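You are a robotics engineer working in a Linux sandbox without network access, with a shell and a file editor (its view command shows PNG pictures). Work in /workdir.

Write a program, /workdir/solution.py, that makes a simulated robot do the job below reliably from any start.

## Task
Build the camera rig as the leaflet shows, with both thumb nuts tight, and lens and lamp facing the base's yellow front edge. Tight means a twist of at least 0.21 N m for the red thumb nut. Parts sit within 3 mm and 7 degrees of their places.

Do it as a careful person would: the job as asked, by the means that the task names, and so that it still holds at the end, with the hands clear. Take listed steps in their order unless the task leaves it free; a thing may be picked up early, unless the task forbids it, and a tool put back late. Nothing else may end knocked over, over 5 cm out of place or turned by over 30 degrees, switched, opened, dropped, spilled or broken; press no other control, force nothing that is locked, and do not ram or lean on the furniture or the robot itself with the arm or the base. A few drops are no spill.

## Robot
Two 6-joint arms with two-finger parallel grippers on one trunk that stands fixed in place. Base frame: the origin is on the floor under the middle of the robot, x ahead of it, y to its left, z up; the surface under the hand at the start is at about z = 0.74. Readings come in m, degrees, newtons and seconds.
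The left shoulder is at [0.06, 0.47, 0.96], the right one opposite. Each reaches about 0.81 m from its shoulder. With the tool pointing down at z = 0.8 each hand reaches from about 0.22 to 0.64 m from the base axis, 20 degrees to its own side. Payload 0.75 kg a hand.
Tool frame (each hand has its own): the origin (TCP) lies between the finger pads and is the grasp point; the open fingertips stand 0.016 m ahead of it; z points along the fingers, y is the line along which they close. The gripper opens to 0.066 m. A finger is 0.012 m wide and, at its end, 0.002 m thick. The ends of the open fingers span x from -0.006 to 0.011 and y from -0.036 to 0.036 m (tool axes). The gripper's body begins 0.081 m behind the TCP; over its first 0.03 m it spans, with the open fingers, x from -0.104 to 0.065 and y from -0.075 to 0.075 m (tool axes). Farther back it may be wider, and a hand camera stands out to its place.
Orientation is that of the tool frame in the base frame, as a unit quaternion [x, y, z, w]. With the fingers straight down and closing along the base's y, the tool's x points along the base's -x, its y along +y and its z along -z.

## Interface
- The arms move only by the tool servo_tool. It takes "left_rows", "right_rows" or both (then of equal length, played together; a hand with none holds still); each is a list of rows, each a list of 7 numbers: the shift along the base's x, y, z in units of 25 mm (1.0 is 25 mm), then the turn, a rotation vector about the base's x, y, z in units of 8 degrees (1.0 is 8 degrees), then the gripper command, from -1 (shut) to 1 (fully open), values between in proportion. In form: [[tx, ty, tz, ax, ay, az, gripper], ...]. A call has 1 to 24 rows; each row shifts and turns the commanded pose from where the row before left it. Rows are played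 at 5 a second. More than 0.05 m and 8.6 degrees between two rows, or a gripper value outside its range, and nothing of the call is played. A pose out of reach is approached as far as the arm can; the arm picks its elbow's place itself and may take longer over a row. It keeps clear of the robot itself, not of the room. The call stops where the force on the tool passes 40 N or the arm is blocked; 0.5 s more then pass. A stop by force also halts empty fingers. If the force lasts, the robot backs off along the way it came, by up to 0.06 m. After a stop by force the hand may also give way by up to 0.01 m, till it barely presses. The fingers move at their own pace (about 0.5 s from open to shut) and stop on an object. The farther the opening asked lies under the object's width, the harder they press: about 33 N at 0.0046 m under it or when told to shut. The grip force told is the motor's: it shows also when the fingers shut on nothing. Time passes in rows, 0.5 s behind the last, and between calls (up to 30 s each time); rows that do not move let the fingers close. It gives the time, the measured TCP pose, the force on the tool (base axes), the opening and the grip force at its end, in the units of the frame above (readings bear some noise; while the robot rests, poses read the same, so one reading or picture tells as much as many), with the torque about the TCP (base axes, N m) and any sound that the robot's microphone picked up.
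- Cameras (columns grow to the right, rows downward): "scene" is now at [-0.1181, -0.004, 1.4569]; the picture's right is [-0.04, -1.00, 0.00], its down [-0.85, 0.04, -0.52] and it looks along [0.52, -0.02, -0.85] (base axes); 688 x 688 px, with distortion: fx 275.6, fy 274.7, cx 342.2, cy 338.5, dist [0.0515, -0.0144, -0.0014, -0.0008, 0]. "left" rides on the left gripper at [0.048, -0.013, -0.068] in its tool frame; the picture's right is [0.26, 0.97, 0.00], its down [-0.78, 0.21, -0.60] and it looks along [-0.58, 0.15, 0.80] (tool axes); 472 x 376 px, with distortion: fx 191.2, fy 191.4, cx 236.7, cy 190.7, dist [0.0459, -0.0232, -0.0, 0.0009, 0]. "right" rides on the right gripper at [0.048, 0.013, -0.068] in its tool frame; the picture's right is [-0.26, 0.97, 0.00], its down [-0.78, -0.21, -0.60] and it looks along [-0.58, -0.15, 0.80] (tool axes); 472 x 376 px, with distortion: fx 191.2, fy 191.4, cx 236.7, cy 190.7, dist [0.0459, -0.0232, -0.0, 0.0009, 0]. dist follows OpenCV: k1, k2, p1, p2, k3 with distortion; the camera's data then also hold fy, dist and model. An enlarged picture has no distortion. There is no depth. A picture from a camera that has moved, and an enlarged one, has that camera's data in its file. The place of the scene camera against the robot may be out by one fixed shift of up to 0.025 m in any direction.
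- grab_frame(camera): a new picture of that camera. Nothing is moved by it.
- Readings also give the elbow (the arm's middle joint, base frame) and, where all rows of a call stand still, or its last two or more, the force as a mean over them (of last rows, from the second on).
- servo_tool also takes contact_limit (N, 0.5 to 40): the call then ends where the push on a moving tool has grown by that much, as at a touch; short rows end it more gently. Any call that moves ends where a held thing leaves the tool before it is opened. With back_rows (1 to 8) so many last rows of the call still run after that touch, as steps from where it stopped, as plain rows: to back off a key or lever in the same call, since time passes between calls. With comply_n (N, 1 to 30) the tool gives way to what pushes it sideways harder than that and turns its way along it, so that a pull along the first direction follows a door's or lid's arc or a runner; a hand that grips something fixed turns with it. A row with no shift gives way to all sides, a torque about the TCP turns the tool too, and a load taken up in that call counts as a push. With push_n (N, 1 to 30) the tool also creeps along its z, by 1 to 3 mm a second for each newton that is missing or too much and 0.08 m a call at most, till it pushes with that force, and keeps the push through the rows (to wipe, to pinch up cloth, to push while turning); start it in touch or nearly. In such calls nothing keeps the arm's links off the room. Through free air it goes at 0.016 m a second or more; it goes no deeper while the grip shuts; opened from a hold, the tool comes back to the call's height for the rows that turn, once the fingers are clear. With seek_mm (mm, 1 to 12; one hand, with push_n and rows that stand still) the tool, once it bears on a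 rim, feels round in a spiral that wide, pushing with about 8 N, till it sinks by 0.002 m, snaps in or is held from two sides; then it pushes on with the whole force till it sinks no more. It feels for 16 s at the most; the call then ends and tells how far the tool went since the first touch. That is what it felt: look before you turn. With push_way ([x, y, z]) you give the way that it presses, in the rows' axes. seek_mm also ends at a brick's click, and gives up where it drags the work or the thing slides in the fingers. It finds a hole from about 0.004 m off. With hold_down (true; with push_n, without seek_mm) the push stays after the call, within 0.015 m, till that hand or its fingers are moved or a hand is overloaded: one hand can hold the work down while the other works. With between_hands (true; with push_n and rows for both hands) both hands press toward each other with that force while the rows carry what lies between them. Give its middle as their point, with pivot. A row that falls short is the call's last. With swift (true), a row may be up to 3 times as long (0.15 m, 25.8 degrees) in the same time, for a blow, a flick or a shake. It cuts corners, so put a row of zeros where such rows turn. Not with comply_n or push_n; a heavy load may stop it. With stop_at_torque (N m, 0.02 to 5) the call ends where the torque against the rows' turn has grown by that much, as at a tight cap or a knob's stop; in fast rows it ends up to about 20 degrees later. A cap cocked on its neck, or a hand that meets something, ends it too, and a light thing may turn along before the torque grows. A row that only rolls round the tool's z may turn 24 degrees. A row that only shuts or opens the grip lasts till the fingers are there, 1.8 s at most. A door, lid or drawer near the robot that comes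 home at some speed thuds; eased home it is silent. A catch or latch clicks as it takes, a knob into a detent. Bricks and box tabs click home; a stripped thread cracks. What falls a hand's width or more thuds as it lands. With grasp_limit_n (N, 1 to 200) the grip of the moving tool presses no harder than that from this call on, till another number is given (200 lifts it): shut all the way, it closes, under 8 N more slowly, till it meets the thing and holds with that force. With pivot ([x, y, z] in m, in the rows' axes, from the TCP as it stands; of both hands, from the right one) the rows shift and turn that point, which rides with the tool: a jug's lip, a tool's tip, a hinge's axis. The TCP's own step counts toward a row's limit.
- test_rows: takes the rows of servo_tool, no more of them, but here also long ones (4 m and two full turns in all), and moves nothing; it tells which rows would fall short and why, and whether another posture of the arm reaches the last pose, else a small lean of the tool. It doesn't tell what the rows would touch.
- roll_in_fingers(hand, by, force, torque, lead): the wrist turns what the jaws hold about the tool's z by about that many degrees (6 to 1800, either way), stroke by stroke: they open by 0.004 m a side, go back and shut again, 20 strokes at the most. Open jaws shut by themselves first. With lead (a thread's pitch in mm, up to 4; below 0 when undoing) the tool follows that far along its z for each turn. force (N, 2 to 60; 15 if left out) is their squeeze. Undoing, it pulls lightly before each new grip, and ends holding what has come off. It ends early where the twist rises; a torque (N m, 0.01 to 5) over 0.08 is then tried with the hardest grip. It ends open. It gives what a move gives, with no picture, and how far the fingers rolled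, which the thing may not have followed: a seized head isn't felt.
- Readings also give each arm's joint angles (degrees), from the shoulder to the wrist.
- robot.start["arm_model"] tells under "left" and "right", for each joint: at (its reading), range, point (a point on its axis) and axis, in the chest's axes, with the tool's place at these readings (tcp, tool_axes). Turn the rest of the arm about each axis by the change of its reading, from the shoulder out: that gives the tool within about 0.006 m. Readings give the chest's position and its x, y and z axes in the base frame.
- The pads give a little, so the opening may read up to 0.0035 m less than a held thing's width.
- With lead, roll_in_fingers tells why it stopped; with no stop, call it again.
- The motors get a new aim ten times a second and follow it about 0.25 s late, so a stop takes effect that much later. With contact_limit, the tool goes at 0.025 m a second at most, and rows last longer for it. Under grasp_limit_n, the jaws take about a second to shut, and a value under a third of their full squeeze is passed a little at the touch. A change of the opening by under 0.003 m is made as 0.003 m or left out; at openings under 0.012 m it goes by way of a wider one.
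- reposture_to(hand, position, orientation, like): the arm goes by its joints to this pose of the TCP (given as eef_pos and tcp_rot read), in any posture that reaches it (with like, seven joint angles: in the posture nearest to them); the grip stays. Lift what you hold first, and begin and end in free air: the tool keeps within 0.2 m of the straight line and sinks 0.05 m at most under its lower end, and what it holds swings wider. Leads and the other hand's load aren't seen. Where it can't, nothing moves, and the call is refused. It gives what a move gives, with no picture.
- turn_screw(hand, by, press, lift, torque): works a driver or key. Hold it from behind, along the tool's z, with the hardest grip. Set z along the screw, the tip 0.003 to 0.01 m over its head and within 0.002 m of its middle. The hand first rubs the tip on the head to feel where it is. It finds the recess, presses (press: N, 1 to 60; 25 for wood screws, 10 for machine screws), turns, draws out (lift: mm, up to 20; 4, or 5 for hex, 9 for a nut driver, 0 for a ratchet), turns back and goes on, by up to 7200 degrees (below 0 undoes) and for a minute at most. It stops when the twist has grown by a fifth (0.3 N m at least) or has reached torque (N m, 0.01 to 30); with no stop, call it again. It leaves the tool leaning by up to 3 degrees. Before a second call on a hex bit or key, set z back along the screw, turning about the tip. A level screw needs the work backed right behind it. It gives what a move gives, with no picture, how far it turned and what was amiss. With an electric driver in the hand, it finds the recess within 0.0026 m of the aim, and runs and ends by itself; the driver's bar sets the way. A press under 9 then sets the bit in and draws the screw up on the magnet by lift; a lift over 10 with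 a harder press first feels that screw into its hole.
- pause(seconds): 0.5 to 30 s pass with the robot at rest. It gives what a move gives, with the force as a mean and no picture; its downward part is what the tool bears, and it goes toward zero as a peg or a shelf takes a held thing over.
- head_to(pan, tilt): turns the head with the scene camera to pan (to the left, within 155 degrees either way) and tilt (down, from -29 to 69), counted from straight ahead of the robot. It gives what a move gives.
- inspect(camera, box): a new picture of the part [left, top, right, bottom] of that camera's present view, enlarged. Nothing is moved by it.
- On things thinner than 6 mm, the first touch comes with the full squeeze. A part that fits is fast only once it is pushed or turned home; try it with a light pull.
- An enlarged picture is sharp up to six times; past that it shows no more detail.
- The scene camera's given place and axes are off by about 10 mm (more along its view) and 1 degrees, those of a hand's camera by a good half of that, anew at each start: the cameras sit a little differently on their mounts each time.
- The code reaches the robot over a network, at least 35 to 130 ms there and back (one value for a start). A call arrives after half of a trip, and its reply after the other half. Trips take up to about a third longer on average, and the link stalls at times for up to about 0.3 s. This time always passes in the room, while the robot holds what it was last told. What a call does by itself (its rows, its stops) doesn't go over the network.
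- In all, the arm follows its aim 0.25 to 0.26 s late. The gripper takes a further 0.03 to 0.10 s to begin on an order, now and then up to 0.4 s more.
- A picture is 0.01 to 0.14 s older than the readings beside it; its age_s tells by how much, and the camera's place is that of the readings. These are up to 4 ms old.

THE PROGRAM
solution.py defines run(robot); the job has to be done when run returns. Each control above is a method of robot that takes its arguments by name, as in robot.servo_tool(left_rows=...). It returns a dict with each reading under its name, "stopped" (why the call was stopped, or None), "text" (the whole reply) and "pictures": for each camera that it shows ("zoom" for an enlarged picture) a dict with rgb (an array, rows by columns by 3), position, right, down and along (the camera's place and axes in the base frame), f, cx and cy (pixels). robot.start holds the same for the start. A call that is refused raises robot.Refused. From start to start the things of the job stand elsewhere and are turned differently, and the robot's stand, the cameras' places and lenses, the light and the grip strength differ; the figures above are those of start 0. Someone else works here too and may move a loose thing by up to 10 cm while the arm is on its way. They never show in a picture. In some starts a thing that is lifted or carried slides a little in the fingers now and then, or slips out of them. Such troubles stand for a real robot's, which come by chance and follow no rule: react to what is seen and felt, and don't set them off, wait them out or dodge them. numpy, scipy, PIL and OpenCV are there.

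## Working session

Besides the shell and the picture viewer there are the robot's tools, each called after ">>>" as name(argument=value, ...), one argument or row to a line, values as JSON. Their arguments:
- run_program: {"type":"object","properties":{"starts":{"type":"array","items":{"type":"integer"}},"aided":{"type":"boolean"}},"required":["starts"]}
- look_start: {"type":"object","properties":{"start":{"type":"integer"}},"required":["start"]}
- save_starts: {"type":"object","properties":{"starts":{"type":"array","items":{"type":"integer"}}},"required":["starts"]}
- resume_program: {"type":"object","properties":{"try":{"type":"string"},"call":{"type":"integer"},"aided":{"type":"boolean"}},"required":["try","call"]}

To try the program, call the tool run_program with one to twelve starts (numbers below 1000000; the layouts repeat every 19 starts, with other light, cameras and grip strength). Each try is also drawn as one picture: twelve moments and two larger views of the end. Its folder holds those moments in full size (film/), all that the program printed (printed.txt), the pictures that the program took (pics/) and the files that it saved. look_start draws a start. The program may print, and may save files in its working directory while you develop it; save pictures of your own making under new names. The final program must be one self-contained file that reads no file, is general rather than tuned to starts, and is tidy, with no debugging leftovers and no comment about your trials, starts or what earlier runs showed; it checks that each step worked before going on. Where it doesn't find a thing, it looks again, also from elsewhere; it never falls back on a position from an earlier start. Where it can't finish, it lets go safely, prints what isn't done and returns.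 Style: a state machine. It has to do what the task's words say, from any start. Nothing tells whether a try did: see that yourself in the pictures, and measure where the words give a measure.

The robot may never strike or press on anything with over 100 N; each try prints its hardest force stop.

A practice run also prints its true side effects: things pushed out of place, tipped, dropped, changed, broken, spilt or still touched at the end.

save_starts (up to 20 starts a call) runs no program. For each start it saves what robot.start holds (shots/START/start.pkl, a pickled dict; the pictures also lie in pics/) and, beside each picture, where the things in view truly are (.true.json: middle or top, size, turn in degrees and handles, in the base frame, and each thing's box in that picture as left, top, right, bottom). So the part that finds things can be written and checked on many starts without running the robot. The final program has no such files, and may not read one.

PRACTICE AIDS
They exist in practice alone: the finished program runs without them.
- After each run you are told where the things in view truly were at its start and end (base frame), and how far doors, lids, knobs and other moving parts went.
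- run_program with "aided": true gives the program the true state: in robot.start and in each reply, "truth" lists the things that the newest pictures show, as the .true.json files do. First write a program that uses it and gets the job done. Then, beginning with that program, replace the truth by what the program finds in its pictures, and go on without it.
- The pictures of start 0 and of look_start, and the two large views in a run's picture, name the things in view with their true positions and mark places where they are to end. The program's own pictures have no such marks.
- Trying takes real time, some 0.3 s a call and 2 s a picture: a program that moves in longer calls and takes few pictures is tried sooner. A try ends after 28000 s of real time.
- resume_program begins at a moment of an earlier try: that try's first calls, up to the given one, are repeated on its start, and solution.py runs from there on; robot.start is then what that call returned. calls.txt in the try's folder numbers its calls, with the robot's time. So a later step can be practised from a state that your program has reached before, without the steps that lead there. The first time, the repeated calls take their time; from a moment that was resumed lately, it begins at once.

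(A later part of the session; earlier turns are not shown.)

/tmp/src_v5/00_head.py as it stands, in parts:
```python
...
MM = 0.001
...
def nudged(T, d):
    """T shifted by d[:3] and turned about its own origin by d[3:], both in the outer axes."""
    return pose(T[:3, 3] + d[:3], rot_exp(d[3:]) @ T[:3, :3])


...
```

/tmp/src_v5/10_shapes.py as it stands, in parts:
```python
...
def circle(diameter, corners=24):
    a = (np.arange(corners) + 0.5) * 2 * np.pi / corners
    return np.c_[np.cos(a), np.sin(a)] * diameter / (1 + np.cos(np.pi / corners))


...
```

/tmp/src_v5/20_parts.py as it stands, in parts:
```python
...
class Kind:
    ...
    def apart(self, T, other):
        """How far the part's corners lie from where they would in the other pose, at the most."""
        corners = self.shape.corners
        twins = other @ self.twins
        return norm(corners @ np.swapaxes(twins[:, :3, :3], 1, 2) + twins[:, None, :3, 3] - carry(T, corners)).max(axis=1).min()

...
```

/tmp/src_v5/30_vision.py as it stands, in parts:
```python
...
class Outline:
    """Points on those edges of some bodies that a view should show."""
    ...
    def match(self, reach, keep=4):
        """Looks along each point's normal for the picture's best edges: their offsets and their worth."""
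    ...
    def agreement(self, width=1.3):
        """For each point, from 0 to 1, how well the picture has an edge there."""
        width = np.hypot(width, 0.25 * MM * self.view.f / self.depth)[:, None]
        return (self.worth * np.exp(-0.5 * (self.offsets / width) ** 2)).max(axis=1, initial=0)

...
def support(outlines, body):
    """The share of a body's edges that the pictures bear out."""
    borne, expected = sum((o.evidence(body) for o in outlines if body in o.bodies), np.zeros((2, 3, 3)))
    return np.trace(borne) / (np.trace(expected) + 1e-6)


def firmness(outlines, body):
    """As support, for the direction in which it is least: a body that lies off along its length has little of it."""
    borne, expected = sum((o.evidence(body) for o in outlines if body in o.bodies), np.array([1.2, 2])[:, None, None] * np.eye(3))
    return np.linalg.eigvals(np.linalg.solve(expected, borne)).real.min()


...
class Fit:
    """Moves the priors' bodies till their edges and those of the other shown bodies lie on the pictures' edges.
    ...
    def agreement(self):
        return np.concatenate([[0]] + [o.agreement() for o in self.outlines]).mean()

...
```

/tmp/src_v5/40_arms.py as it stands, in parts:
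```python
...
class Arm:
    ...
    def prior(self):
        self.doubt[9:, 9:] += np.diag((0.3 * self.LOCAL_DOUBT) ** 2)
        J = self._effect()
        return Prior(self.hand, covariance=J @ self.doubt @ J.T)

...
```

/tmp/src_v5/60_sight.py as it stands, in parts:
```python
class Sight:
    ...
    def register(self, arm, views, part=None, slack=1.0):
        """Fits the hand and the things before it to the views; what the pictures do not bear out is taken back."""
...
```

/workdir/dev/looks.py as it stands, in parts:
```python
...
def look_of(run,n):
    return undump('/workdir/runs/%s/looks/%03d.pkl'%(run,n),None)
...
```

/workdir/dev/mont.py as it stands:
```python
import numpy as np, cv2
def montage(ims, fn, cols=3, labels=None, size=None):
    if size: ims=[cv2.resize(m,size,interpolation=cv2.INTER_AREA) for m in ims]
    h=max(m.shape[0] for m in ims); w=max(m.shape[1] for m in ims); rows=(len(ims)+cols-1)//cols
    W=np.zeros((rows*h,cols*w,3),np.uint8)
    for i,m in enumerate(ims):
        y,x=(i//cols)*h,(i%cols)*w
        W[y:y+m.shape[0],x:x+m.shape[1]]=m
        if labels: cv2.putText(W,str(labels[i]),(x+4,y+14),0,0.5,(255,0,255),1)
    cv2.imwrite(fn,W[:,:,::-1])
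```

View /workdir/pics/a.png

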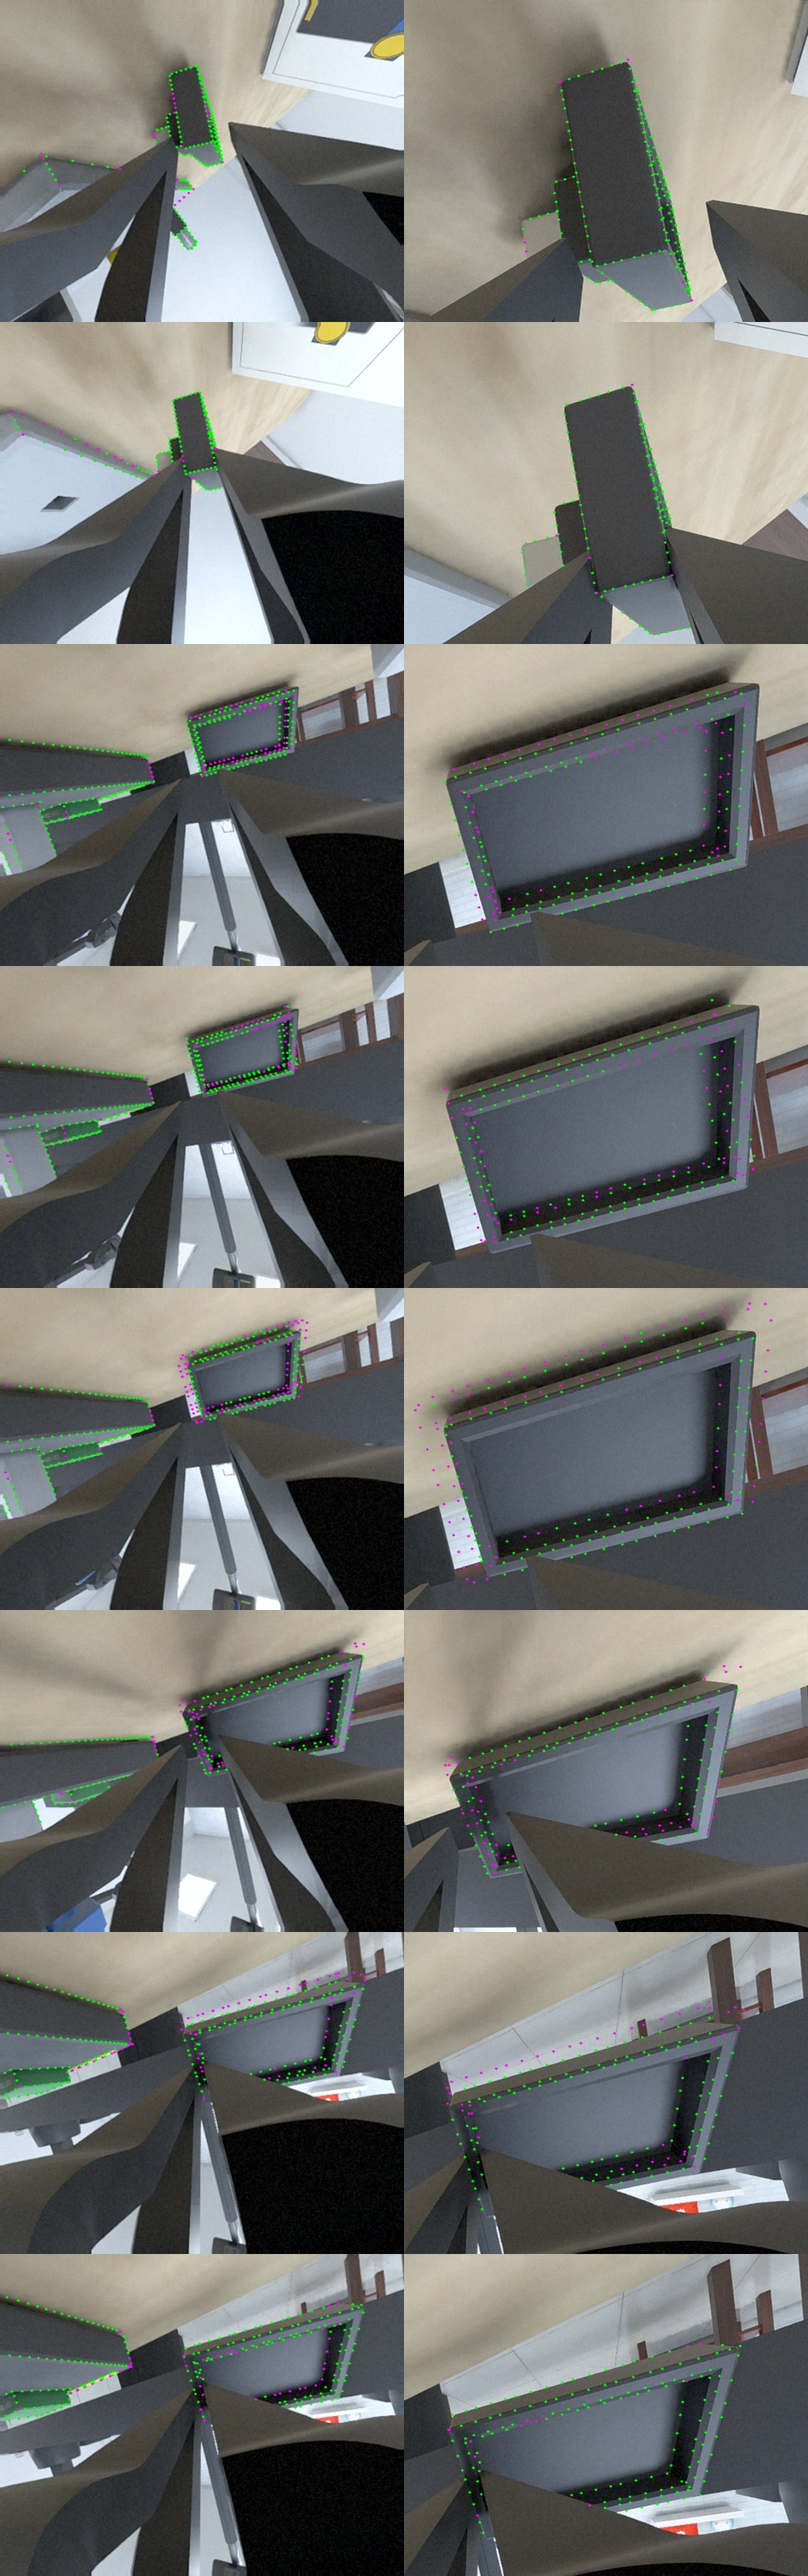

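```bash
cd /workdir && cat src/30_vision.py src/60_sight.py
```

```text
# ---------------------------------------------------------------- pictures and edge fitting

def paint_steps():
    """The change of log colour that is sure to show between two paints; shading may hide the rest."""
    f = np.log(PAINT + 15)
    step = f[:, None] - f[None]
    light = step.mean(axis=2, keepdims=True)
    doubt = np.where((np.arange(len(f))[:, None] == METAL) | (np.arange(len(f)) == METAL), 0.75, 0.5)[..., None]
    step = step - light + np.sign(light) * np.maximum(np.abs(light) - doubt, 0)
    step[UNKNOWN] = step[:, UNKNOWN] = 0
    return step * (norm(step) > 0.2)[..., None]


PAINT_STEP = paint_steps()
HUES = {BLUE: (218, 18, 0.4), RED: (358, 14, 0.3), GREEN: (141, 25, 0.25), YELLOW: (52, 9, 0.5), AMBER: (35, 9, 0.55)}


def ramp(x, low, high):
    return np.clip((x - low) / (high - low), 0, 1)


class View:
    """A picture without distortion, and the camera body that took it."""

    def __init__(self, camera, rgb, f, cx, cy):
        self.camera, self.rgb, self.f, self.middle = camera, rgb, f, np.array([cx, cy])
        self.size = np.array(rgb.shape[1::-1])
        self.image = cv2.GaussianBlur(rgb.astype(np.float32), (0, 0), 0.7)
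        self._maps = {}

    def reduced(self, times):
        if times <= 1:
            return self
        if ("reduced", times) not in self._maps:
            w, h = self.size // times
            small = cv2.resize(self.rgb[:h * times, :w * times], (w, h), interpolation=cv2.INTER_AREA)
            self._maps["reduced", times] = View(self.camera, small, self.f / times, *((self.middle + 0.5) / times - 0.5))
        return self._maps["reduced", times]

    def project(self, points):
        T = self.camera.pose
        local = (points - T[:3, 3]) @ T[:3, :3]
        return local[..., :2] / np.maximum(local[..., 2:], 1e-4) * self.f + self.middle, local[..., 2]

    def rays(self, pixels):
        pixels = np.atleast_2d(pixels)
        return unit(np.c_[(pixels - self.middle) / self.f, np.ones(len(pixels))]) @ self.camera.pose[:3, :3].T

    def on_level(self, pixels, z):
        origin, rays = self.camera.pose[:3, 3], self.rays(pixels)
        return origin + rays * ((z - origin[2]) / np.minimum(rays[:, 2], -1e-3))[:, None]

    def holds(self, pixels, margin=0):
        return np.all((pixels >= margin) & (pixels <= self.size - 1 - margin), axis=-1)

    def shows(self, point):
        return self.holds(self.project(point)[0], 10)

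    def likeness(self, paint):
        """For each pixel, from 0 to 1, how much it looks like this paint."""
        if "hsv" not in self._maps:
            self._maps["hsv"] = cv2.split(cv2.cvtColor(self.image, cv2.COLOR_RGB2HSV))
        if paint not in self._maps:
            hue, saturation, value = self._maps["hsv"]
            light = value / max(np.percentile(value[::4, ::4], 85), 130)
            if paint in HUES:
                middle, width, least = HUES[paint]
                like = (ramp(np.abs((hue - middle + 180) % 360 - 180), 1.4 * width, 0.8 * width)
                        * ramp(saturation, least - 0.08, least + 0.08) * ramp(light, 0.15, 0.28))
            elif paint in (BLACK, SLATE):
                like = ramp(light - 0.14 * (paint == SLATE), 0.62, 0.42) * ramp(saturation * light, 0.2, 0.12)
            elif paint == WOOD:
                like = (ramp(np.abs(hue - 36), 28, 18) * ramp(saturation, 0.08, 0.16)
                        * ramp(saturation, 0.62, 0.52) * ramp(light, 0.35, 0.5))
            elif paint == WHITE:
                like = ramp(saturation, 0.22, 0.12) * ramp(light, 0.45, 0.9)
            elif paint == LEDS:
                like = ramp(light, 0.35, 0.55)
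            else:
                like = (1 - self.likeness(WOOD)) * ramp(saturation, 0.38, 0.28) * ramp(light, 0.3, 0.5)
            self._maps[paint] = like.astype(np.float32)
        return self._maps[paint]

    def ridges(self):
        """Eight maps of edge strength, one for each direction of the edge's normal."""
        if "ridges" not in self._maps:
            logs = np.log(self.image + 15)
            gx, gy = (cv2.Sobel(logs, cv2.CV_32F, *order, scale=0.125) for order in ((1, 0), (0, 1)))
            xx, xy, yy = dot(gx, gx), dot(gx, gy), dot(gy, gy)
            maps = []
            for a in np.arange(8) * np.pi / 4:
                energy = np.maximum((xx - yy) * np.float32(np.cos(a)) + xy * np.float32(2 * np.sin(a)) - 0.3 * (xx + yy), 0)
                maps.append(cv2.GaussianBlur(energy / (energy + 0.003), (0, 0), 0.7))
            self._maps["ridges"] = np.array(maps)
        return self._maps["ridges"]


def best_view(views, point):
    return min(views, key=lambda view: np.abs(view.project(point)[0] / view.size - 0.5).max())


class Outline:
    """Points on those edges of some bodies that a view should show."""

    def __init__(self, view, bodies, scene, spacing=6.0, most=400):
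        origin = view.camera.pose[:3, 3]
        rows = np.concatenate([self._edge_points(view, body, index, spacing, most) for index, body in enumerate(bodies)])
        to = rows[:, 9:12] - origin
        far, behind, _ = cast(scene, origin, unit(to))
        seen = far > norm(to) - 2.5 * MM
        rows, behind = rows[seen], behind[seen]
        self.view, self.bodies = view, bodies
        self.points, self.paint, self.owner = rows[:, :3], rows[:, 12].astype(int), rows[:, 13].astype(int)
        self.rim, self.source = rows[:, 14] > 0, rows[:, 15:]
        self.behind = np.where(self.rim, behind, self.paint)
        self.pixels, self.depth = view.project(self.points)
        along = unit(view.project(self.points + rows[:, 3:6] * 1e-4)[0] - self.pixels)
        self.normals = along[:, ::-1] * [1, -1]
        outward = view.project(self.points + rows[:, 6:9] * 1e-4)[0] - self.pixels
        self.normals[dot(self.normals, outward) < 0] *= -1
        self.facing = np.c_[self.normals, -dot(self.normals, self.pixels - view.middle) / view.f] @ view.camera.pose[:3, :3].T

    @staticmethod
    def _edge_points(view, body, index, spacing, most):
        T = body.pose
        eye = carry(inv(T), view.camera.pose[:3, 3])
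        edges = body.shape.edges
        sight = eye - edges[:, :3]
        front, other = dot(sight, edges[:, 6:9]) > 0, dot(sight, edges[:, 9:12]) > 0
        sharp = dot(edges[:, 6:9], edges[:, 9:12]) < 0.87
        rim = (front != other) & (edges[:, 14] == 0)
        chosen = np.flatnonzero(rim | (front & other & sharp))
        along = edges[chosen, 3:6] - edges[chosen, :3]
        sight = sight[chosen] - along / 2
        ends = np.r_[0, np.cumsum(norm(np.cross(along, unit(sight))) * view.f / np.maximum(norm(sight), 0.04))]
        marks = np.arange(spacing / 2, ends[-1], spacing)
        k = np.searchsorted(ends, marks) - 1
        share = (marks - ends[k]) / (ends[k + 1] - ends[k])
        points = edges[chosen[k], :3] + along[k] * share[:, None]
        pixels, depth = view.project(carry(T, points))
        keep = np.flatnonzero(view.holds(pixels, 3) & (depth > 0.02))
        if len(keep) > most:
            keep = keep[np.linspace(0, len(keep) - 1, most).astype(int)]
        k, points, share = k[keep], points[keep], share[keep]
        rows, rim, along = edges[chosen[k]], rim[chosen[k]], unit(along[k])
        between = rows[:, 6:9] + rows[:, 9:12]
        outward = unit(np.cross(along, eye - points))
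        outward = np.where(rim[:, None], outward * np.sign(dot(outward, between))[:, None], unit(between))
        core = points - rows[:, 12:13] * between / (1 + dot(rows[:, 6:9], rows[:, 9:12]))[:, None]
        R = T[:3, :3].T
        return np.c_[carry(T, core + rows[:, 12:13] * outward), along @ R, outward @ R,
                     carry(T, points + 0.5 * MM * outward), rows[:, 13], np.full(len(k), index), rim, chosen[k], share]

    def match(self, reach, keep=4):
        """Looks along each point's normal for the picture's best edges: their offsets and their worth."""
        count = len(self.points)
        self.step = PAINT_STEP[self.behind, self.paint]
        self.offsets, self.worth = np.zeros((count, keep)), np.zeros((count, keep))
        if count == 0:
            return self
        s = np.arange(-reach - 3, reach + 4)
        along = self.normals[:, ::-1] * [1, -1]
        line = self.pixels[:, None] + s[:, None] * self.normals[:, None]
        strips = [cv2.remap(self.view.image, (line + side * along[:, None]).astype(np.float32), None,
                            cv2.INTER_LINEAR, borderMode=cv2.BORDER_REPLICATE) for side in (-2.0, 0.0, 2.0)]
        profile = sum(strips) / 3
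        slope = (profile[:, 3:-1] - profile[:, 1:-3]) / 2
        skew = (strips[2] - strips[0])[:, 2:-2] / 4
        strength = norm(slope)
        middle = strength[:, 1:-1]
        peak = (middle >= strength[:, :-2]) & (middle > strength[:, 2:])
        level = (profile[:, 1:-5] + profile[:, 5:-1]) / 2 + 15
        change = slope[:, 1:-1] / level
        contrast = np.maximum(norm(change) - norm(skew[:, 1:-1] / level), 0)
        expected = norm(self.step)[:, None]
        worth = peak * contrast ** 2 / (contrast ** 2 + (0.035 + 0.05 * expected) ** 2)
        worth *= np.where(expected > 0, ramp(dot(unit(change), unit(self.step)[:, None]), -0.35, 0.35), 1)
        best = np.argsort(-worth * np.exp(-0.5 * (s[3:-3] / reach) ** 2), axis=1)[:, :keep]
        before, top, after = (np.take_along_axis(strength, best + k, axis=1) for k in range(3))
        fine = np.clip((after - before) / (2 * (2 * top - before - after) + 1e-6), -0.5, 0.5)
        self.offsets, self.worth = best - reach + fine, np.take_along_axis(worth, best, axis=1)
        return self

    def jacobian(self, free):
        """How far each point moves along its normal, in pixels, as the free bodies shift and turn."""
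        view, pull = self.view, self.facing * (self.view.f / self.depth)[:, None]
        J = np.zeros((len(pull), 6 * len(free)))
        for k, body in enumerate(free):
            sign = np.array([body in b.lineage() for b in self.bodies], float)[self.owner] - (body in view.camera.lineage())
            if sign.any():
                R = np.eye(3) if body.parent is None else body.parent.pose[:3, :3]
                J[:, 6 * k:6 * k + 6] = np.c_[pull @ R, np.cross(self.points - body.pose[:3, 3], pull) @ R] * sign[:, None]
        return J

    def agreement(self, width=1.3):
        """For each point, from 0 to 1, how well the picture has an edge there."""
        width = np.hypot(width, 0.25 * MM * self.view.f / self.depth)[:, None]
        return (self.worth * np.exp(-0.5 * (self.offsets / width) ** 2)).max(axis=1, initial=0)

    def evidence(self, body):
        """Two sums over the directions that a body's edges fix: of the edges that the picture bears out, and of all."""
        weight = np.where(norm(self.step) > 0, 1.0, np.where(self.rim & (self.paint != self.behind), 0.6, 0.2))
        weight *= self.owner == self.bodies.index(body)
        facing = unit(self.facing)
        return np.array([facing.T @ (facing * share[:, None]) for share in (weight * self.agreement(), weight)])


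def support(outlines, body):
    """The share of a body's edges that the pictures bear out."""
    borne, expected = sum((o.evidence(body) for o in outlines if body in o.bodies), np.zeros((2, 3, 3)))
    return np.trace(borne) / (np.trace(expected) + 1e-6)


def firmness(outlines, body):
    """As support, for the direction in which it is least: a body that lies off along its length has little of it."""
    borne, expected = sum((o.evidence(body) for o in outlines if body in o.bodies), np.array([1.2, 2])[:, None, None] * np.eye(3))
    return np.linalg.eigvals(np.linalg.solve(expected, borne)).real.min()


class Prior:
    """Where a body is expected in its parent's frame, and by how much (mm, degrees about a pivot) that may be out."""

    def __init__(self, body, shift=0.0, turn=0.0, at=None, pivot=None, covariance=None):
        self.body, self.at = body, body.local.copy() if at is None else at
        spread = np.diag(np.r_[np.broadcast_to(shift, 3) * MM, np.broadcast_to(turn, 3) * DEG])
        if pivot is not None:
            spread[3:, :3] = np.cross(spread[3:, 3:], self.at[:3, 3] - pivot)
        self.covariance = spread.T @ spread if covariance is None else covariance


class Fit:
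    """Moves the priors' bodies till their edges and those of the other shown bodies lie on the pictures' edges.

    A shot is (view, bodies to fit, all bodies in the way); a stage is (reduction of the pictures, reach of the search in pixels).
    """

    def __init__(self, shots, priors, stages=((2, 8), (1, 6), (1, 3)), most=400):
        self.free = [prior.body for prior in priors]
        weight = np.zeros((6 * len(priors),) * 2)
        for k, prior in enumerate(priors):
            weight[6 * k:6 * k + 6, 6 * k:6 * k + 6] = inv(prior.covariance)
        for reduction, reach in stages:
            outlines = [Outline(view.reduced(reduction), bodies, scene, 5.0, most).match(reach) for view, bodies, scene in shots]
            astray = np.concatenate([difference(prior.body.local, prior.at) for prior in priors])
            move = self._solve(outlines, weight, astray, reach)
            for body, d in zip(self.free, move.reshape(-1, 6)):
                body.local = nudged(body.local, d)
        self.outlines = outlines
        for outline in outlines:
            outline.offsets = outline.offsets - (outline.jacobian(self.free) @ move)[:, None]

    def _solve(self, outlines, weight, astray, reach):
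        J = np.concatenate([o.jacobian(self.free) for o in outlines])
        offsets = np.concatenate([o.offsets for o in outlines])
        worth = np.concatenate([o.worth for o in outlines])
        scale = np.concatenate([o.view.f / o.depth for o in outlines]) * MM
        trust = 1 / (1.2 ** 2 + (0.5 * scale) ** 2)
        move = np.zeros(len(astray))
        for width in np.geomspace(0.6 * reach, max(0.2 * reach, 0.8), 9):
            miss = offsets - (J @ move)[:, None]
            share = worth * np.exp(-0.5 * miss ** 2 / (width ** 2 + (0.15 * scale[:, None]) ** 2))
            share *= trust[:, None] / (share.sum(axis=1, keepdims=True) + 0.25)
            self.information = J.T @ (J * share.sum(axis=1)[:, None]) + weight
            move = move + np.linalg.solve(self.information, J.T @ (share * miss).sum(axis=1) - weight @ (astray + move))
        return move

    def agreement(self):
        return np.concatenate([[0]] + [o.agreement() for o in self.outlines]).mean()

    def covariance(self, body):
        k = 6 * self.free.index(body)
        return np.linalg.inv(self.information)[k:k + 6, k:k + 6]


def slide_scores(outline, reach, roll=0.0):
    """How well an outline, rolled about its middle, suits the picture at each shift within reach."""
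    view = outline.view
    turn = rot_z(roll)[:2, :2]
    middle = outline.pixels.mean(axis=0)
    pixels, normals = (outline.pixels - middle) @ turn.T + middle, outline.normals @ turn.T

    def windows(key, maps):
        if ("windows", key, reach) not in view._maps:
            padded = np.pad(maps, [(0, 0)] * (maps.ndim - 2) + [(reach, reach)] * 2)
            view._maps["windows", key, reach] = sliding_window_view(padded, (2 * reach + 1,) * 2, axis=(-2, -1))
        return view._maps["windows", key, reach]

    def spots(at):
        return tuple(np.clip(np.round(at), 0, view.size - 1).astype(int).T[::-1])

    clear = outline.rim & (outline.paint != outline.behind)
    weight = np.where(clear, 1, 0.35).astype(np.float32)
    direction = np.round(np.arctan2(normals[:, 1], normals[:, 0]) * 8 / np.pi).astype(int) % 8
    scores = np.tensordot(weight, windows("ridges", view.ridges())[(direction,) + spots(pixels)], 1)
    for paint in np.unique(outline.paint[clear]):
        k = clear & (outline.paint == paint)
        like = windows(paint, view.likeness(paint))
        inside = like[spots(pixels[k] - 1.5 * normals[k])]
        scores += 0.7 * (inside * (1 - like[spots(pixels[k] + 1.5 * normals[k])])).sum(axis=0)
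    return scores / (weight.sum() + 0.7 * clear.sum() + 2)


def best_slide(outline, reach, rolls=(0.0,)):
    """The best score, with its shift in pixels and its roll; near shifts are slightly preferred."""
    if len(outline.points) < 6:
        return 0.0, np.zeros(2), 0.0
    s = np.arange(-reach, reach + 1)
    favour = 1 - 0.1 * (s[:, None] ** 2 + s ** 2) / reach ** 2
    found = []
    for roll in rolls:
        scores = slide_scores(outline, reach, roll) * favour
        y, x = np.unravel_index(scores.argmax(), scores.shape)
        found.append((scores[y, x], np.array([s[x], s[y]], float), roll))
    return max(found, key=lambda f: f[0])


def aim_camera(view, bodies, scene, mover, reach, reduction=2):
    """Turns mover, which carries the view's camera, about that camera till the bodies lie on their pictures."""
    small = view.reduced(reduction)
    outline = Outline(small, bodies, scene, 4.0, 250 // len(bodies) + 30)
    score, shift, roll = best_slide(outline, int(reach * small.f) + 2, np.array([0, -0.4, 0.4]) * reach)
    if score > 0:
        middle, eye = outline.pixels.mean(axis=0), view.camera.pose[:3, 3]
        wanted, seen = small.rays(middle)[0], small.rays(middle + shift)[0]
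        R = rot_exp(-roll * wanted) @ turn_onto(seen, wanted)
        mover.put(pose(eye - R @ eye, R) @ mover.pose, mover.parent)
    return score


class Sight:
    """Keeps the model in step with what the cameras show."""

    def __init__(self, cameras, bench):
        self.cameras, self.bench = cameras, bench

    # With the scene camera

    def tiles(self):
        return [self.cameras.close_up(self.cameras.head, np.array([[x, y + side, TABLE_Z + 0.02] for x in (0.22, 0.75) for side in (-0.24, 0.24)]))
                for y in (0.34, -0.03, -0.4)]

    def survey(self, with_parts=True):
        """Looks over the table, and searches for each loose thing that is not where the model has it."""
        bench, whole, tiles = self.bench, self.cameras.whole(self.cameras.head), self.tiles()
        large, first = [bench.base] + bench.trays, not bench.base.found
        if first:
            bench.chart = Chart(whole)
        for part in large:
            if not part.found or firmness(self._fit_things(tiles, [part], 4).outlines, part) < 0.3:
                Search(bench, part, [whole]).run()
        large = [part for part in large if part.found]
        if not bench.base.found:
            raise Lost("the base is not in sight")
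        head = Prior(whole.camera, (2, 2, 20), (1, 1, 0.1)) if first else Prior(whole.camera, 0.3, 0.03)
        outlines = self._fit_things(tiles, large, 15, head).outlines
        for part in large:
            if firmness(outlines, part) < 0.5:
                self.recapture([best_view(tiles, part.centre)], part, 24)
        self._fit_things(tiles, large, 4, head)
        if first:
            bench.chart = Chart(whole, large)
        if with_parts:
            loose = sorted((part for part in bench.parts if not part.seated), key=lambda part: PLAINEST_FIRST.index(part.kind.paint))
            for part in loose:
                part.found = part.found and not part.ruled_out() and Search(bench, part, tiles).refine() > 0.25
            for part in loose:
                if not part.found:
                    Search(bench, part, tiles).run()

    def doubtful(self):
        """The seated parts that the scene camera does not show in their seats; a part that it does show vouches for its carriers."""
        seated = [part for part in self.bench.parts if part.seated]
        corners = np.concatenate([carry(part.pose, part.shape.corners) for part in seated + [self.bench.base]])
        view = self.cameras.close_up(self.cameras.head, corners)
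        fit = self._fit_things([view], [self.bench.base] + seated, 2, Prior(view.camera, 0.3, 0.05))
        shown = [part for part in seated if firmness(fit.outlines, part) > 0.2 and part.in_place()]
        vouched = {body for part in shown for body in part.lineage()}
        return [part for part in seated if part not in vouched and not (part.kind is POST and self.bench.bar in vouched)]

    def _fit_things(self, views, things, slack, *priors):
        scene = self.bench.scene
        return Fit([(view, things, scene) for view in views], [thing.prior(slack) for thing in things] + list(priors), ((2, 4), (1, 4), (1, 3)))

    # With a hand's camera

    def views(self, arm, part=None, goal=None):
        """A part is looked at closely; on the way to its goal it is also watched by the scene camera."""
        views = [self.cameras.whole(arm.camera)]
        if part is not None and not part.kind.large:
            points = np.concatenate([carry(T, part.shape.corners) for T in (part.pose, part.pose if goal is None else goal)])
            views.append(self.cameras.close_up(arm.camera, points.mean(axis=0) + 1.2 * (points - points.mean(axis=0))))
            if goal is not None:
                views.append(self.cameras.close_up(self.cameras.head, np.r_[points, [self.bench.base.centre]]))
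        return views

    def look(self, arm, part, slack=1.0, goal=None):
        """Fits the model to new pictures, and tells whether they show the part where the model then has it."""
        views, expected = self.views(arm, part, goal), part.local
        outlines = self.register(arm, views, part, slack)
        poor = support(outlines, part) < 0.58 or firmness(outlines, part) < 0.42 or part.kind.apart(part.local, expected) > 3 * MM
        if poor or part.rivals:
            self.recapture(views, part, 24 * poor)
            outlines = self.register(arm, views, part, slack)
        return support(outlines, part) > 0.33 and firmness(outlines, part) > 0.12

    def confirm(self, arm, part, slack=1.0, goal=None):
        if not self.look(arm, part, slack, goal):
            part.refuted += [part.pose] * (part.parent is None)
            raise Lost(f"the {part.name} is not where it should be")

    def seek(self, arm, part):
        """Searches for a missing part in what the hand's camera shows, and tells how well it was found."""
        views, part.found = self.views(arm), False
        self.register(arm, views)
        return Search(self.bench, part, views).run()

    def in_view(self, view):
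        """The things that a view shows large enough to be fitted."""
        things, scene_view = [], view.camera is self.cameras.head
        for thing in self.bench.things:
            pixels, depth = view.project(carry(thing.pose, thing.kind.skin[::7]))
            near = scene_view | (depth > 0.02) & (depth < (0.5 if thing.kind.large else 0.3))
            if np.mean(view.holds(pixels) & near) > 0.1:
                things.append(thing)
        return things

    def register(self, arm, views, part=None, slack=1.0):
        """Fits the hand and the things before it to the views; what the pictures do not bear out is taken back."""
        scene, head = self.bench.scene, self.cameras.head
        shots = [(view, self.in_view(view), scene) for view in views]
        if not shots[0][1]:
            return []
        things = [thing for thing in self.bench.things if any(thing in shot[1] for shot in shots)]
        before = {body: body.local for body in things + [arm.hand, head]}
        priors = [arm.prior()] + [thing.prior(slack if thing is part else 1) for thing in things]
        doubt = np.sqrt(priors[0].covariance.diagonal())
        reach = 3 * (norm(doubt[3:]) + norm(doubt[:3]) / 0.2) / 1.7
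        marks = [thing for thing in shots[0][1] if thing is not arm.held]
        if marks and reach > 5 * DEG:
            aim_camera(views[0], marks, scene, arm.hand, reach)
            Fit(shots[:1], priors[:1], ((4, 4), (2, 6), (2, 4)), 120)
        Fit(shots[:1], priors, ((4, 5),) * (slack > 3) + ((2, 4), (1, 4)), 150)
        if views[-1].camera is head and shots[-1][1]:
            priors.append(Prior(head, 1, 0.2))
            Fit(shots[-1:], priors[-1:], ((2, 6),), 120)
        fit = Fit([shot for shot in shots if shot[1]], priors, ((1, 6), (1, 4), (1, 3)), 250)
        borne = fit.agreement() > 0.35 and (part is None or support(fit.outlines, part) > 0.33)
        for body, local in before.items():
            if not borne or body in things and support(fit.outlines, body) < 0.2:
                body.local = local
        if borne:
            arm.learn(fit.covariance(arm.hand))
        return fit.outlines

    def recapture(self, views, part, count):
        """Tries a part in the poses that the search could not rule out, and in so many others nearby."""
        shots, found = [(view, [part], self.bench.scene) for view in views], []
        covariance, start = part.prior(4).covariance, part.local
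        steps = np.random.default_rng(0).multivariate_normal(np.zeros(6), covariance, count)
        trials = [(start, part.rest, 0.06)] + [(T, T, 0) for T in part.rivals] + [(nudged(start, step), part.rest, 0) for step in steps]
        for part.local, part.rest, favour in trials:
            Fit(shots[:1], [part.prior(4)], ((4, 5), (2, 4)), 60)
            outlines = Fit(shots, [part.prior(3)], ((1, 5), (1, 3)), 100).outlines
            possible = part.parent or not self.bench.overlaps(part)
            found.append((support(outlines, part) + firmness(outlines, part) + favour if possible else 0, part.local, part.rest))
        worth, local, rest = max(found, key=lambda trial: trial[0])
        part.local, part.rest = (local, rest) if worth > 0.7 else trials[0][:2]
        part.rivals = []
```

```bash
cd /workdir && cat dev/looks.py dev/t_recap.py; sed -n 1,95p src/50_bench.py
```

```text
from lib import *
exec(compile(open('/workdir/dev/h_log.py').read(),'h_log','exec'))
def look_of(run,n):
    return undump('/workdir/runs/%s/looks/%03d.pkl'%(run,n),None)
v_=_v
from looks import *
run=sys.argv[1]; rng=np.random.default_rng(1)
def get(n):
    job,arm,views,part,a,k,tr=look_of(run,n)
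    for p,f in zip(job.bench.parts,Bench({}).parts):
        p.seat=pose(f.seat[:3,3],p.seat[:3,:3]); p.rivals=[]
    job.sight.views=lambda *a:views
    return job,arm,views,part,a
for n in range(*map(int,sys.argv[2:5])):
    try: job,arm,views,part,a=get(n)
    except FileNotFoundError: break
    if part is None or part.kind.large: continue
    job.sight.register(arm,views,part,*a[:1]); T00=inv(arm.hand.pose)@part.pose
    job,arm,views,part,a=get(n); t=time.time(); ok0=job.sight.look(arm,part,*a); T0=inv(arm.hand.pose)@part.pose; j=part.kind.apart(T0,T00)/MM; t00=time.time()-t
    job,arm,views,part,a=get(n); held=part.parent is arm.hand
    if held: part.local=pose(PAD+[rng.normal()*.004,0,rng.normal()*.004],rot_y(rng.choice([-1,1])*rng.uniform(5,18)*DEG))@pose(-PAD)@part.local
    elif not part.seated: part.local=nudged(part.local,np.r_[rng.normal(size=2)*.008,0,0,0,rng.normal()*8*DEG])
    else: part.local=nudged(part.local,np.r_[0,0,.006,rng.normal(size=2)*4*DEG,0])
    e0=part.kind.apart(inv(arm.hand.pose)@part.pose,T0)/MM; t=time.time()
    ok=job.sight.look(arm,part,*a); e=part.kind.apart(inv(arm.hand.pose)@part.pose,T0)/MM
    print(n,part.name[:4],'H' if held else 'S' if part.seated else 'L','%d %d %.0f>%.1f %.1fs'%(ok0,ok,e0,e,time.time()-t),'BAD' if ok and e>3 else 'miss' if not ok else '','JUMP%.1f'%j if j>1 else '','R'*(t00>.35),flush=True)


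# ---------------------------------------------------------------- the table and the things on it

PLAINEST_FIRST = (BLUE, GREEN, RED, AMBER, YELLOW, BLACK, WHITE, METAL)


class Part(Body):
    """A thing of the job. It is to end at seat, in its carrier's frame, going the last depth mm inside a fit.

    It is seated once it is taken to be there, and done once that has been checked. A nut stands proud till it is tight.
    """

    def __init__(self, kind, carrier=None, seat=(0, 0, 0), depth=0):
        super().__init__(kind.name, kind.shape)
        self.kind, self.carrier, self.seat, self.depth = kind, carrier, pose(np.array(seat) * MM), depth * MM
        self.found = self.seated = self.done = self.tight = False
        self.rest, self.rivals, self.refuted, self.proud = np.eye(4), [], [], 0.0

    @property
    def home(self):
        return self.carrier.pose @ self.seat

    @property
    def spin(self):
        """The turn about the upright that is free in a round part."""
        return rot_z(np.arctan2(self.local[1, 0], self.local[0, 0]) * self.kind.round)

    def seat_on(self, base):
        return self.seat if self.carrier is base else self.carrier.seat_on(base) @ self.seat

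    def lay(self, T):
        """Notes that it lies loose like this: on a level floor, it keeps this height and this lean."""
        self.put(T)
        self.rest, self.seated, self.done = T, False, False

    def sit(self, T):
        self.put(T, self.carrier)
        self.found = self.seated = True

    def relabel(self, twin):
        """Takes the part to lie in a pose that looks the same."""
        self.local, self.rest = self.local @ twin, self.rest @ twin

    def astray(self):
        """How far it is from its seat: the shift and the turn, without the spin of a round part."""
        home = self.home
        if self.kind.round:
            return np.r_[self.pose[:3, 3] - home[:3, 3], np.cross(home[:3, 2], self.pose[:3, 2])]
        return difference(self.pose, home)

    def ruled_out(self):
        """Whether a hand's camera has twice failed to show the part in this pose."""
        return sum(self.kind.apart(self.pose, T) < 0.01 for T in self.refuted) > 1

    def remoteness(self, T):
        """A rough measure of how much is left to do from this pose: to right the part, and to bring it near."""
        return 10 * angle_between((T @ self.kind.twins)[:, :3, 2], UP).min() + 20 * norm(T[:3, 3] - self.home[:3, 3])

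    def in_place(self):
        astray = self.astray()
        return norm(astray[:2]) < 5 * MM and abs(astray[2] - self.proud) < 2.5 * MM and norm(astray[3:]) < 6 * DEG

    def prior(self, slack=1.0):
        if self.seated:
            home = pose(self.seat[:3, 3] + self.proud * UP, self.spin)
            return Prior(self, 0.5 * slack, np.array([0.7, 0.7, 5 if self.kind.round else 0.7]) * slack, home)
        if self.parent is not None:
            return Prior(self, np.array([1.2, 0.5, 1.2]) * slack, np.array([1, 3, 1]) * slack, pivot=PAD)
        turn = difference(self.local, self.rest)[5]
        level = pose(np.r_[self.local[:2, 3], self.rest[2, 3]], rot_z(turn) @ self.rest[:3, :3])
        if not self.kind.large:
            return Prior(self, np.array([2, 2, 0.5]) * slack, np.array([0.6, 0.6, 2]) * slack, level, self.centre)
        return Prior(self, (1.5 * slack, 1.5 * slack, 0.2), (0.05, 0.05, 0.7 * slack), level)


def level_of(floor):
    return floor.pose[2, 3] + floor.shape.high[2]


class Chart:
    """A map of the table from the scene camera: how far each place is from its edge and from tall things."""

    CORNER, CELL, SIZE = np.array([0.15, -0.85]), 0.004, (200, 370)

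    def __init__(self, view, known=None):
        pixels = self.pixels(view, TABLE_Z)
        wood = self._opened(cv2.remap(view.likeness(WOOD), pixels, None, cv2.INTER_LINEAR) > 0.4, 5)
        _, labels, stats, _ = cv2.connectedComponentsWithStats(wood)
        largest = (labels == 1 + stats[1:, cv2.CC_STAT_AREA].argmax()).astype(np.uint8)
        top = cv2.fillConvexPoly(np.zeros_like(wood), cv2.convexHull(cv2.findNonZero(self._opened(largest, 11))), 1)
        tall = np.zeros_like(wood)
        if known:
            hidden = cast(known, view.camera.pose[:3, 3], view.rays(pixels.reshape(-1, 2)))[2].reshape(self.SIZE) >= 0
            tall = self._opened((top > largest) & ~hidden, 17)
```

```bash
cd /workdir/dev && cat > t1.py <<'EOF'
from looks import *
run='023_start63'
ims=[]
for n in (102,111):
    job,arm,views,part,a,k,tr=look_of(run,n)
    fit=job.sight.register(arm,views,part,*a[:1])
    o=fit[1]; im=(255*(o.view.rgb/255.)**0.6).astype('uint8'); im=cv2.resize(im,None,fx=2,fy=2,interpolation=cv2.INTER_CUBIC)
    o=Outline(views[1],[part],job.bench.scene,5).match(3)
    for p,g in zip(o.pixels,o.agreement()): cv2.circle(im,tuple(((p*2+.5)*16).astype(int).tolist()),20,(0,255,0) if g>0.4 else (255,0,255),-1,cv2.LINE_AA,4)
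    ims.append(im)
cv2.imwrite('../pics/a.png',np.vstack(ims)[:,:,::-1])
EOF
python3 t1.py
```

```text
(no output)
```

View /workdir/pics/a.png

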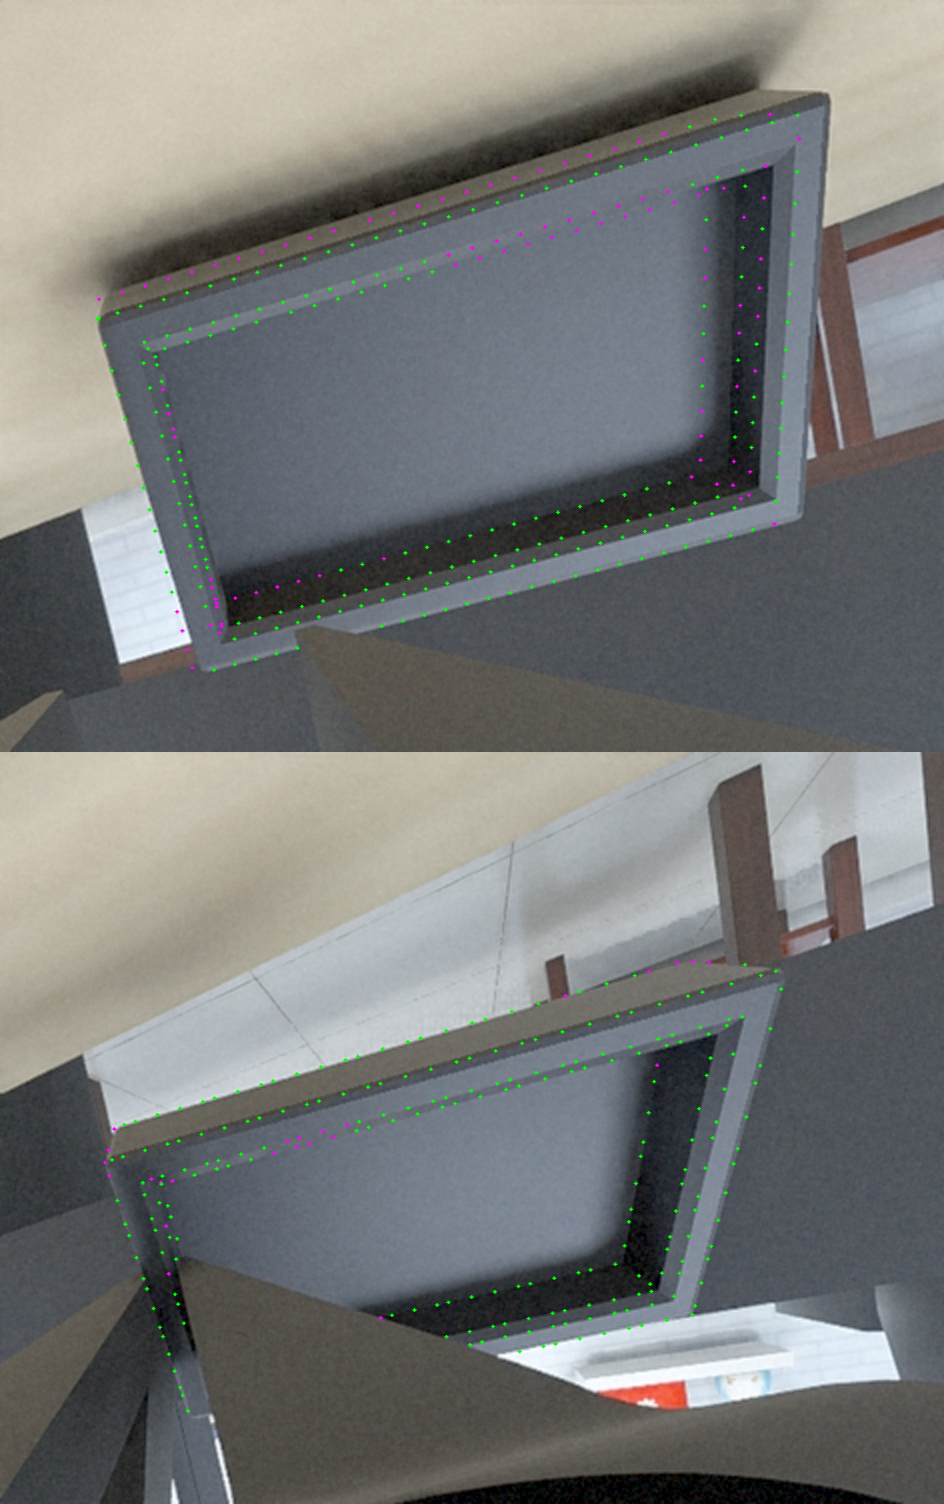

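```bash
cd /workdir/dev && cat lib.py && cat > t_opt.py <<'EOF'
from looks import *
def get(run,n):
    job,arm,views,part,a,k,tr=look_of(run,n)
    job.sight.views=lambda *a:views
    return job,arm,views,part,a
def trial(job,views,part,T,mode):
    shots=[(v,[part],job.bench.scene) for v in views]; part.local=T
    if mode==0:
        Fit(shots[:1], [part.prior(4)], ((4, 5), (2, 4)), 60)
        o=Fit(shots, [part.prior(3)], ((1, 5), (1, 3)), 100).outlines
    elif mode==1:
        Fit(shots[:1], [part.prior(4)], ((4, 5), (2, 4)), 60)
        o=Fit(shots, [part.prior(3)], ((4,5),(2,5),(1, 5), (1, 3)), 100).outlines
    elif mode==2:
        o=Fit(shots[1:], [part.prior(4)], ((8,5),(4,5),(2,5)), 100).outlines
        o=Fit(shots, [part.prior(3)], ((1, 5), (1, 3)), 100).outlines
    elif mode==3:
        o=Fit(shots[1:], [part.prior(4)], ((8,5),(8,3),(4,5),(4,3),(2,5)), 100).outlines
        o=Fit(shots, [part.prior(3)], ((1, 5), (1, 3)), 100).outlines
    elif mode==4:
        o=Fit(shots[1:], [part.prior(4)], ((4,8),(4,5),(2,6),(2,4)), 100).outlines
        o=Fit(shots, [part.prior(3)], ((1, 5), (1, 3)), 100).outlines
    return support(o,part)+firmness(o,part),part.local
if __name__=='__main__':
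  run=sys.argv[1]
  for n in map(int,sys.argv[2:]):
    job,arm,views,part,a=get(run,n); job.sight.register(arm,views,part,*a[:1]); start=part.local
    steps=np.random.default_rng(0).multivariate_normal(np.zeros(6),part.prior(4).covariance,60); res=[]; ts=[]
    for mode in range(5):
        t=time.time(); res.append([trial(job,views,part,nudged(start,s),mode) for s in steps]); ts.append((time.time()-t)/60*1000)
    sc,T=max(sum(res,[]),key=lambda r:r[0])
    print(n,'zoom %.1f'%(views[1].f/views[0].f),'best %.2f, %.1f from start;'%(sc,part.kind.apart(T,start)/MM),' '.join('m%d %d (%.2f,%.0fms)'%(m,sum(part.kind.apart(T,x[1])<1.5*MM for x in r),max(x[0] for x in r),ts[m]) for m,r in enumerate(res)),flush=True)
EOF
python3 t_opt.py 023_start63 102 104 105 106 108 110 111
```

```text
import glob,os
os.environ.setdefault('OPENBLAS_NUM_THREADS','1')
for _f in sorted(glob.glob('/workdir/src/*.py')): exec(compile(open(_f).read(),_f,'exec'))
import pickle,time,json,sys
from mont import montage
np.set_printoptions(precision=3,suppress=True,linewidth=170)
def cam_pose(p):
    R=np.c_[p['right'],p['down'],p['along']]; u,_,v=np.linalg.svd(R); return pose(p['position'],u@v)
def to_view(p,cam):
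    rgb=p['rgb']
    if 'dist' in p:
        K=np.array([[p['f'],0,p['cx']],[0,p['fy'],p['cy']],[0,0,1]]); K2=K.copy(); K2[1,1]=p['f']
        rgb=cv2.undistort(rgb,K,np.array(p['dist']),None,K2)
    return View(cam,rgb,p['f'],p['cx'],p['cy'])
def overlay(o,up=1,gamma=0.7):
    im=(255*(o.view.rgb/255.)**gamma).astype('uint8')
    if up>1: im=cv2.resize(im,None,fx=up,fy=up,interpolation=cv2.INTER_CUBIC)
    ag=o.agreement() if hasattr(o,'worth') else np.ones(len(o.pixels))
    for p,a in zip(o.pixels,ag):
        c=(0,255,0) if a>0.4 else (255,0,255)
        cv2.circle(im,tuple((((p+0.5)*up-0.5)*16).astype(int).tolist()),14,c,-1,cv2.LINE_AA,4)
    return im
KINDS={'camera rig base':BASE,'square post':POST,'blue cross bar':BAR,'camera cradle':CRADLE,'small camera':CAMERA,'small video lamp':LAMP,'amber lamp filter':FILTER,'stick microphone':MIC,'yellow windscreen':WINDSCREEN,'green battery pack':BATTERY,'red thumb nut':NUT,'first gear tray':TRAY,'second gear tray':TRAY}
def truth_pose(t):
    R=rot_z(t['yaw']*DEG)@rot_x(t['tilt']*DEG); return pose(np.array(t['centre'])-R@KINDS[t['name']].shape.centre,R)
U=np.r_[[1000]*3,[1/DEG]*3]
102 zoom 2.8 best 1.29, 0.6 from start; m0 0 (0.99,18ms) m1 0 (1.08,29ms) m2 2 (1.23,22ms) m3 1 (1.11,28ms) m4 6 (1.29,24ms)
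104 zoom 2.7 best 1.23, 10.4 from start; m0 0 (1.04,18ms) m1 0 (1.06,28ms) m2 1 (1.23,21ms) m3 0 (1.21,26ms) m4 0 (1.22,25ms)
105 zoom 2.7 best 1.10, 6.6 from start; m0 1 (1.06,17ms) m1 1 (1.08,28ms) m2 8 (1.09,19ms) m3 8 (1.10,26ms) m4 8 (1.08,31ms)
106 zoom 2.2 best 1.30, 8.5 from start; m0 1 (1.24,21ms) m1 0 (1.22,31ms) m2 1 (1.22,28ms) m3 5 (1.30,28ms) m4 2 (1.26,25ms)
108 zoom 1.6 best 1.25, 5.5 from start; m0 1 (1.21,20ms) m1 0 (1.15,28ms) m2 2 (1.24,19ms) m3 2 (1.21,25ms) m4 8 (1.25,25ms)
110 zoom 1.6 best 1.26, 4.8 from start; m0 0 (1.22,16ms) m1 1 (1.26,29ms) m2 1 (1.19,21ms) m3 0 (1.07,25ms) m4 0 (1.17,23ms)
111 zoom 1.6 best 1.28, 0.1 from start; m0 3 (1.28,18ms) m1 1 (1.22,27ms) m2 3 (1.23,20ms) m3 0 (1.23,25ms) m4 0 (1.18,22ms)
```

```bash
cd /workdir/dev && cat > t_opt2.py <<'EOF'
from t_opt import *
def evolve(job,views,part,start,seed,plan,mode):
    rng=np.random.default_rng(seed); part.local=start; C=part.prior(4).covariance
    found=[trial(job,views,part,start,mode)]
    for count,size,top in plan:
        found.sort(key=lambda r:-r[0]); leaders=found[:top]
        for k in range(count): found.append(trial(job,views,part,nudged(leaders[k%len(leaders)][1] if size<1 else start,size*rng.multivariate_normal(np.zeros(6),C)),mode))
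    return max(found,key=lambda r:r[0])
PL={'w48':[(48,1,1)],'e3':[(16,1,1),(16,.5,4),(16,.25,2)],'e6':[(12,1,1)]+[(6,.5,3),(6,.3,2)]*3,'g':[(8,1,1)]+[(1,.5,1),(1,.25,1)]*20}
run=sys.argv[1]
for n in map(int,sys.argv[2:]):
    job,arm,views,part,a=get(run,n); job.sight.register(arm,views,part,*a[:1]); start=part.local
    res={(k,m):[evolve(job,views,part,start,s,p,m) for s in range(4)] for k,p in PL.items() for m in (0,4)}
    sc,T=max(sum(res.values(),[]),key=lambda r:r[0])
    print(n,'best %.2f, %.1f;'%(sc,part.kind.apart(T,start)/MM),' '.join('%s/%d %d(%.2f)'%(*m,sum(part.kind.apart(T,x[1])<2*MM for x in r),np.mean([x[0] for x in r])) for m,r in res.items()),flush=True)
EOF
(python3 t_opt2.py 023_start63 102 104 105 > /tmp/o1 &  python3 t_opt2.py 023_start63 106 108 110 > /tmp/o2; wait); cat /tmp/o1 /tmp/o2
```

```text
102 best 1.29, 0.6; w48/0 1(1.02) w48/4 3(1.19) e3/0 1(0.96) e3/4 2(1.15) e6/0 1(0.93) e6/4 3(1.13) g/0 0(0.91) g/4 2(1.11)
104 best 1.24, 3.7; w48/0 0(1.03) w48/4 0(1.15) e3/0 0(0.95) e3/4 0(1.12) e6/0 0(1.00) e6/4 1(1.17) g/0 0(1.00) g/4 1(1.19)
105 best 1.15, 12.8; w48/0 0(1.01) w48/4 0(1.09) e3/0 0(0.99) e3/4 0(1.10) e6/0 0(0.96) e6/4 1(1.10) g/0 0(0.98) g/4 1(1.10)
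106 best 1.34, 11.0; w48/0 1(1.25) w48/4 0(1.23) e3/0 2(1.27) e3/4 1(1.27) e6/0 1(1.28) e6/4 1(1.28) g/0 1(1.27) g/4 1(1.29)
108 best 1.25, 5.4; w48/0 2(1.20) w48/4 4(1.23) e3/0 2(1.21) e3/4 4(1.24) e6/0 3(1.22) e6/4 4(1.24) g/0 3(1.23) g/4 2(1.23)
110 best 1.27, 14.2; w48/0 0(1.21) w48/4 0(1.17) e3/0 0(1.18) e3/4 1(1.18) e6/0 0(1.13) e6/4 1(1.17) g/0 0(1.15) g/4 0(1.11)
```

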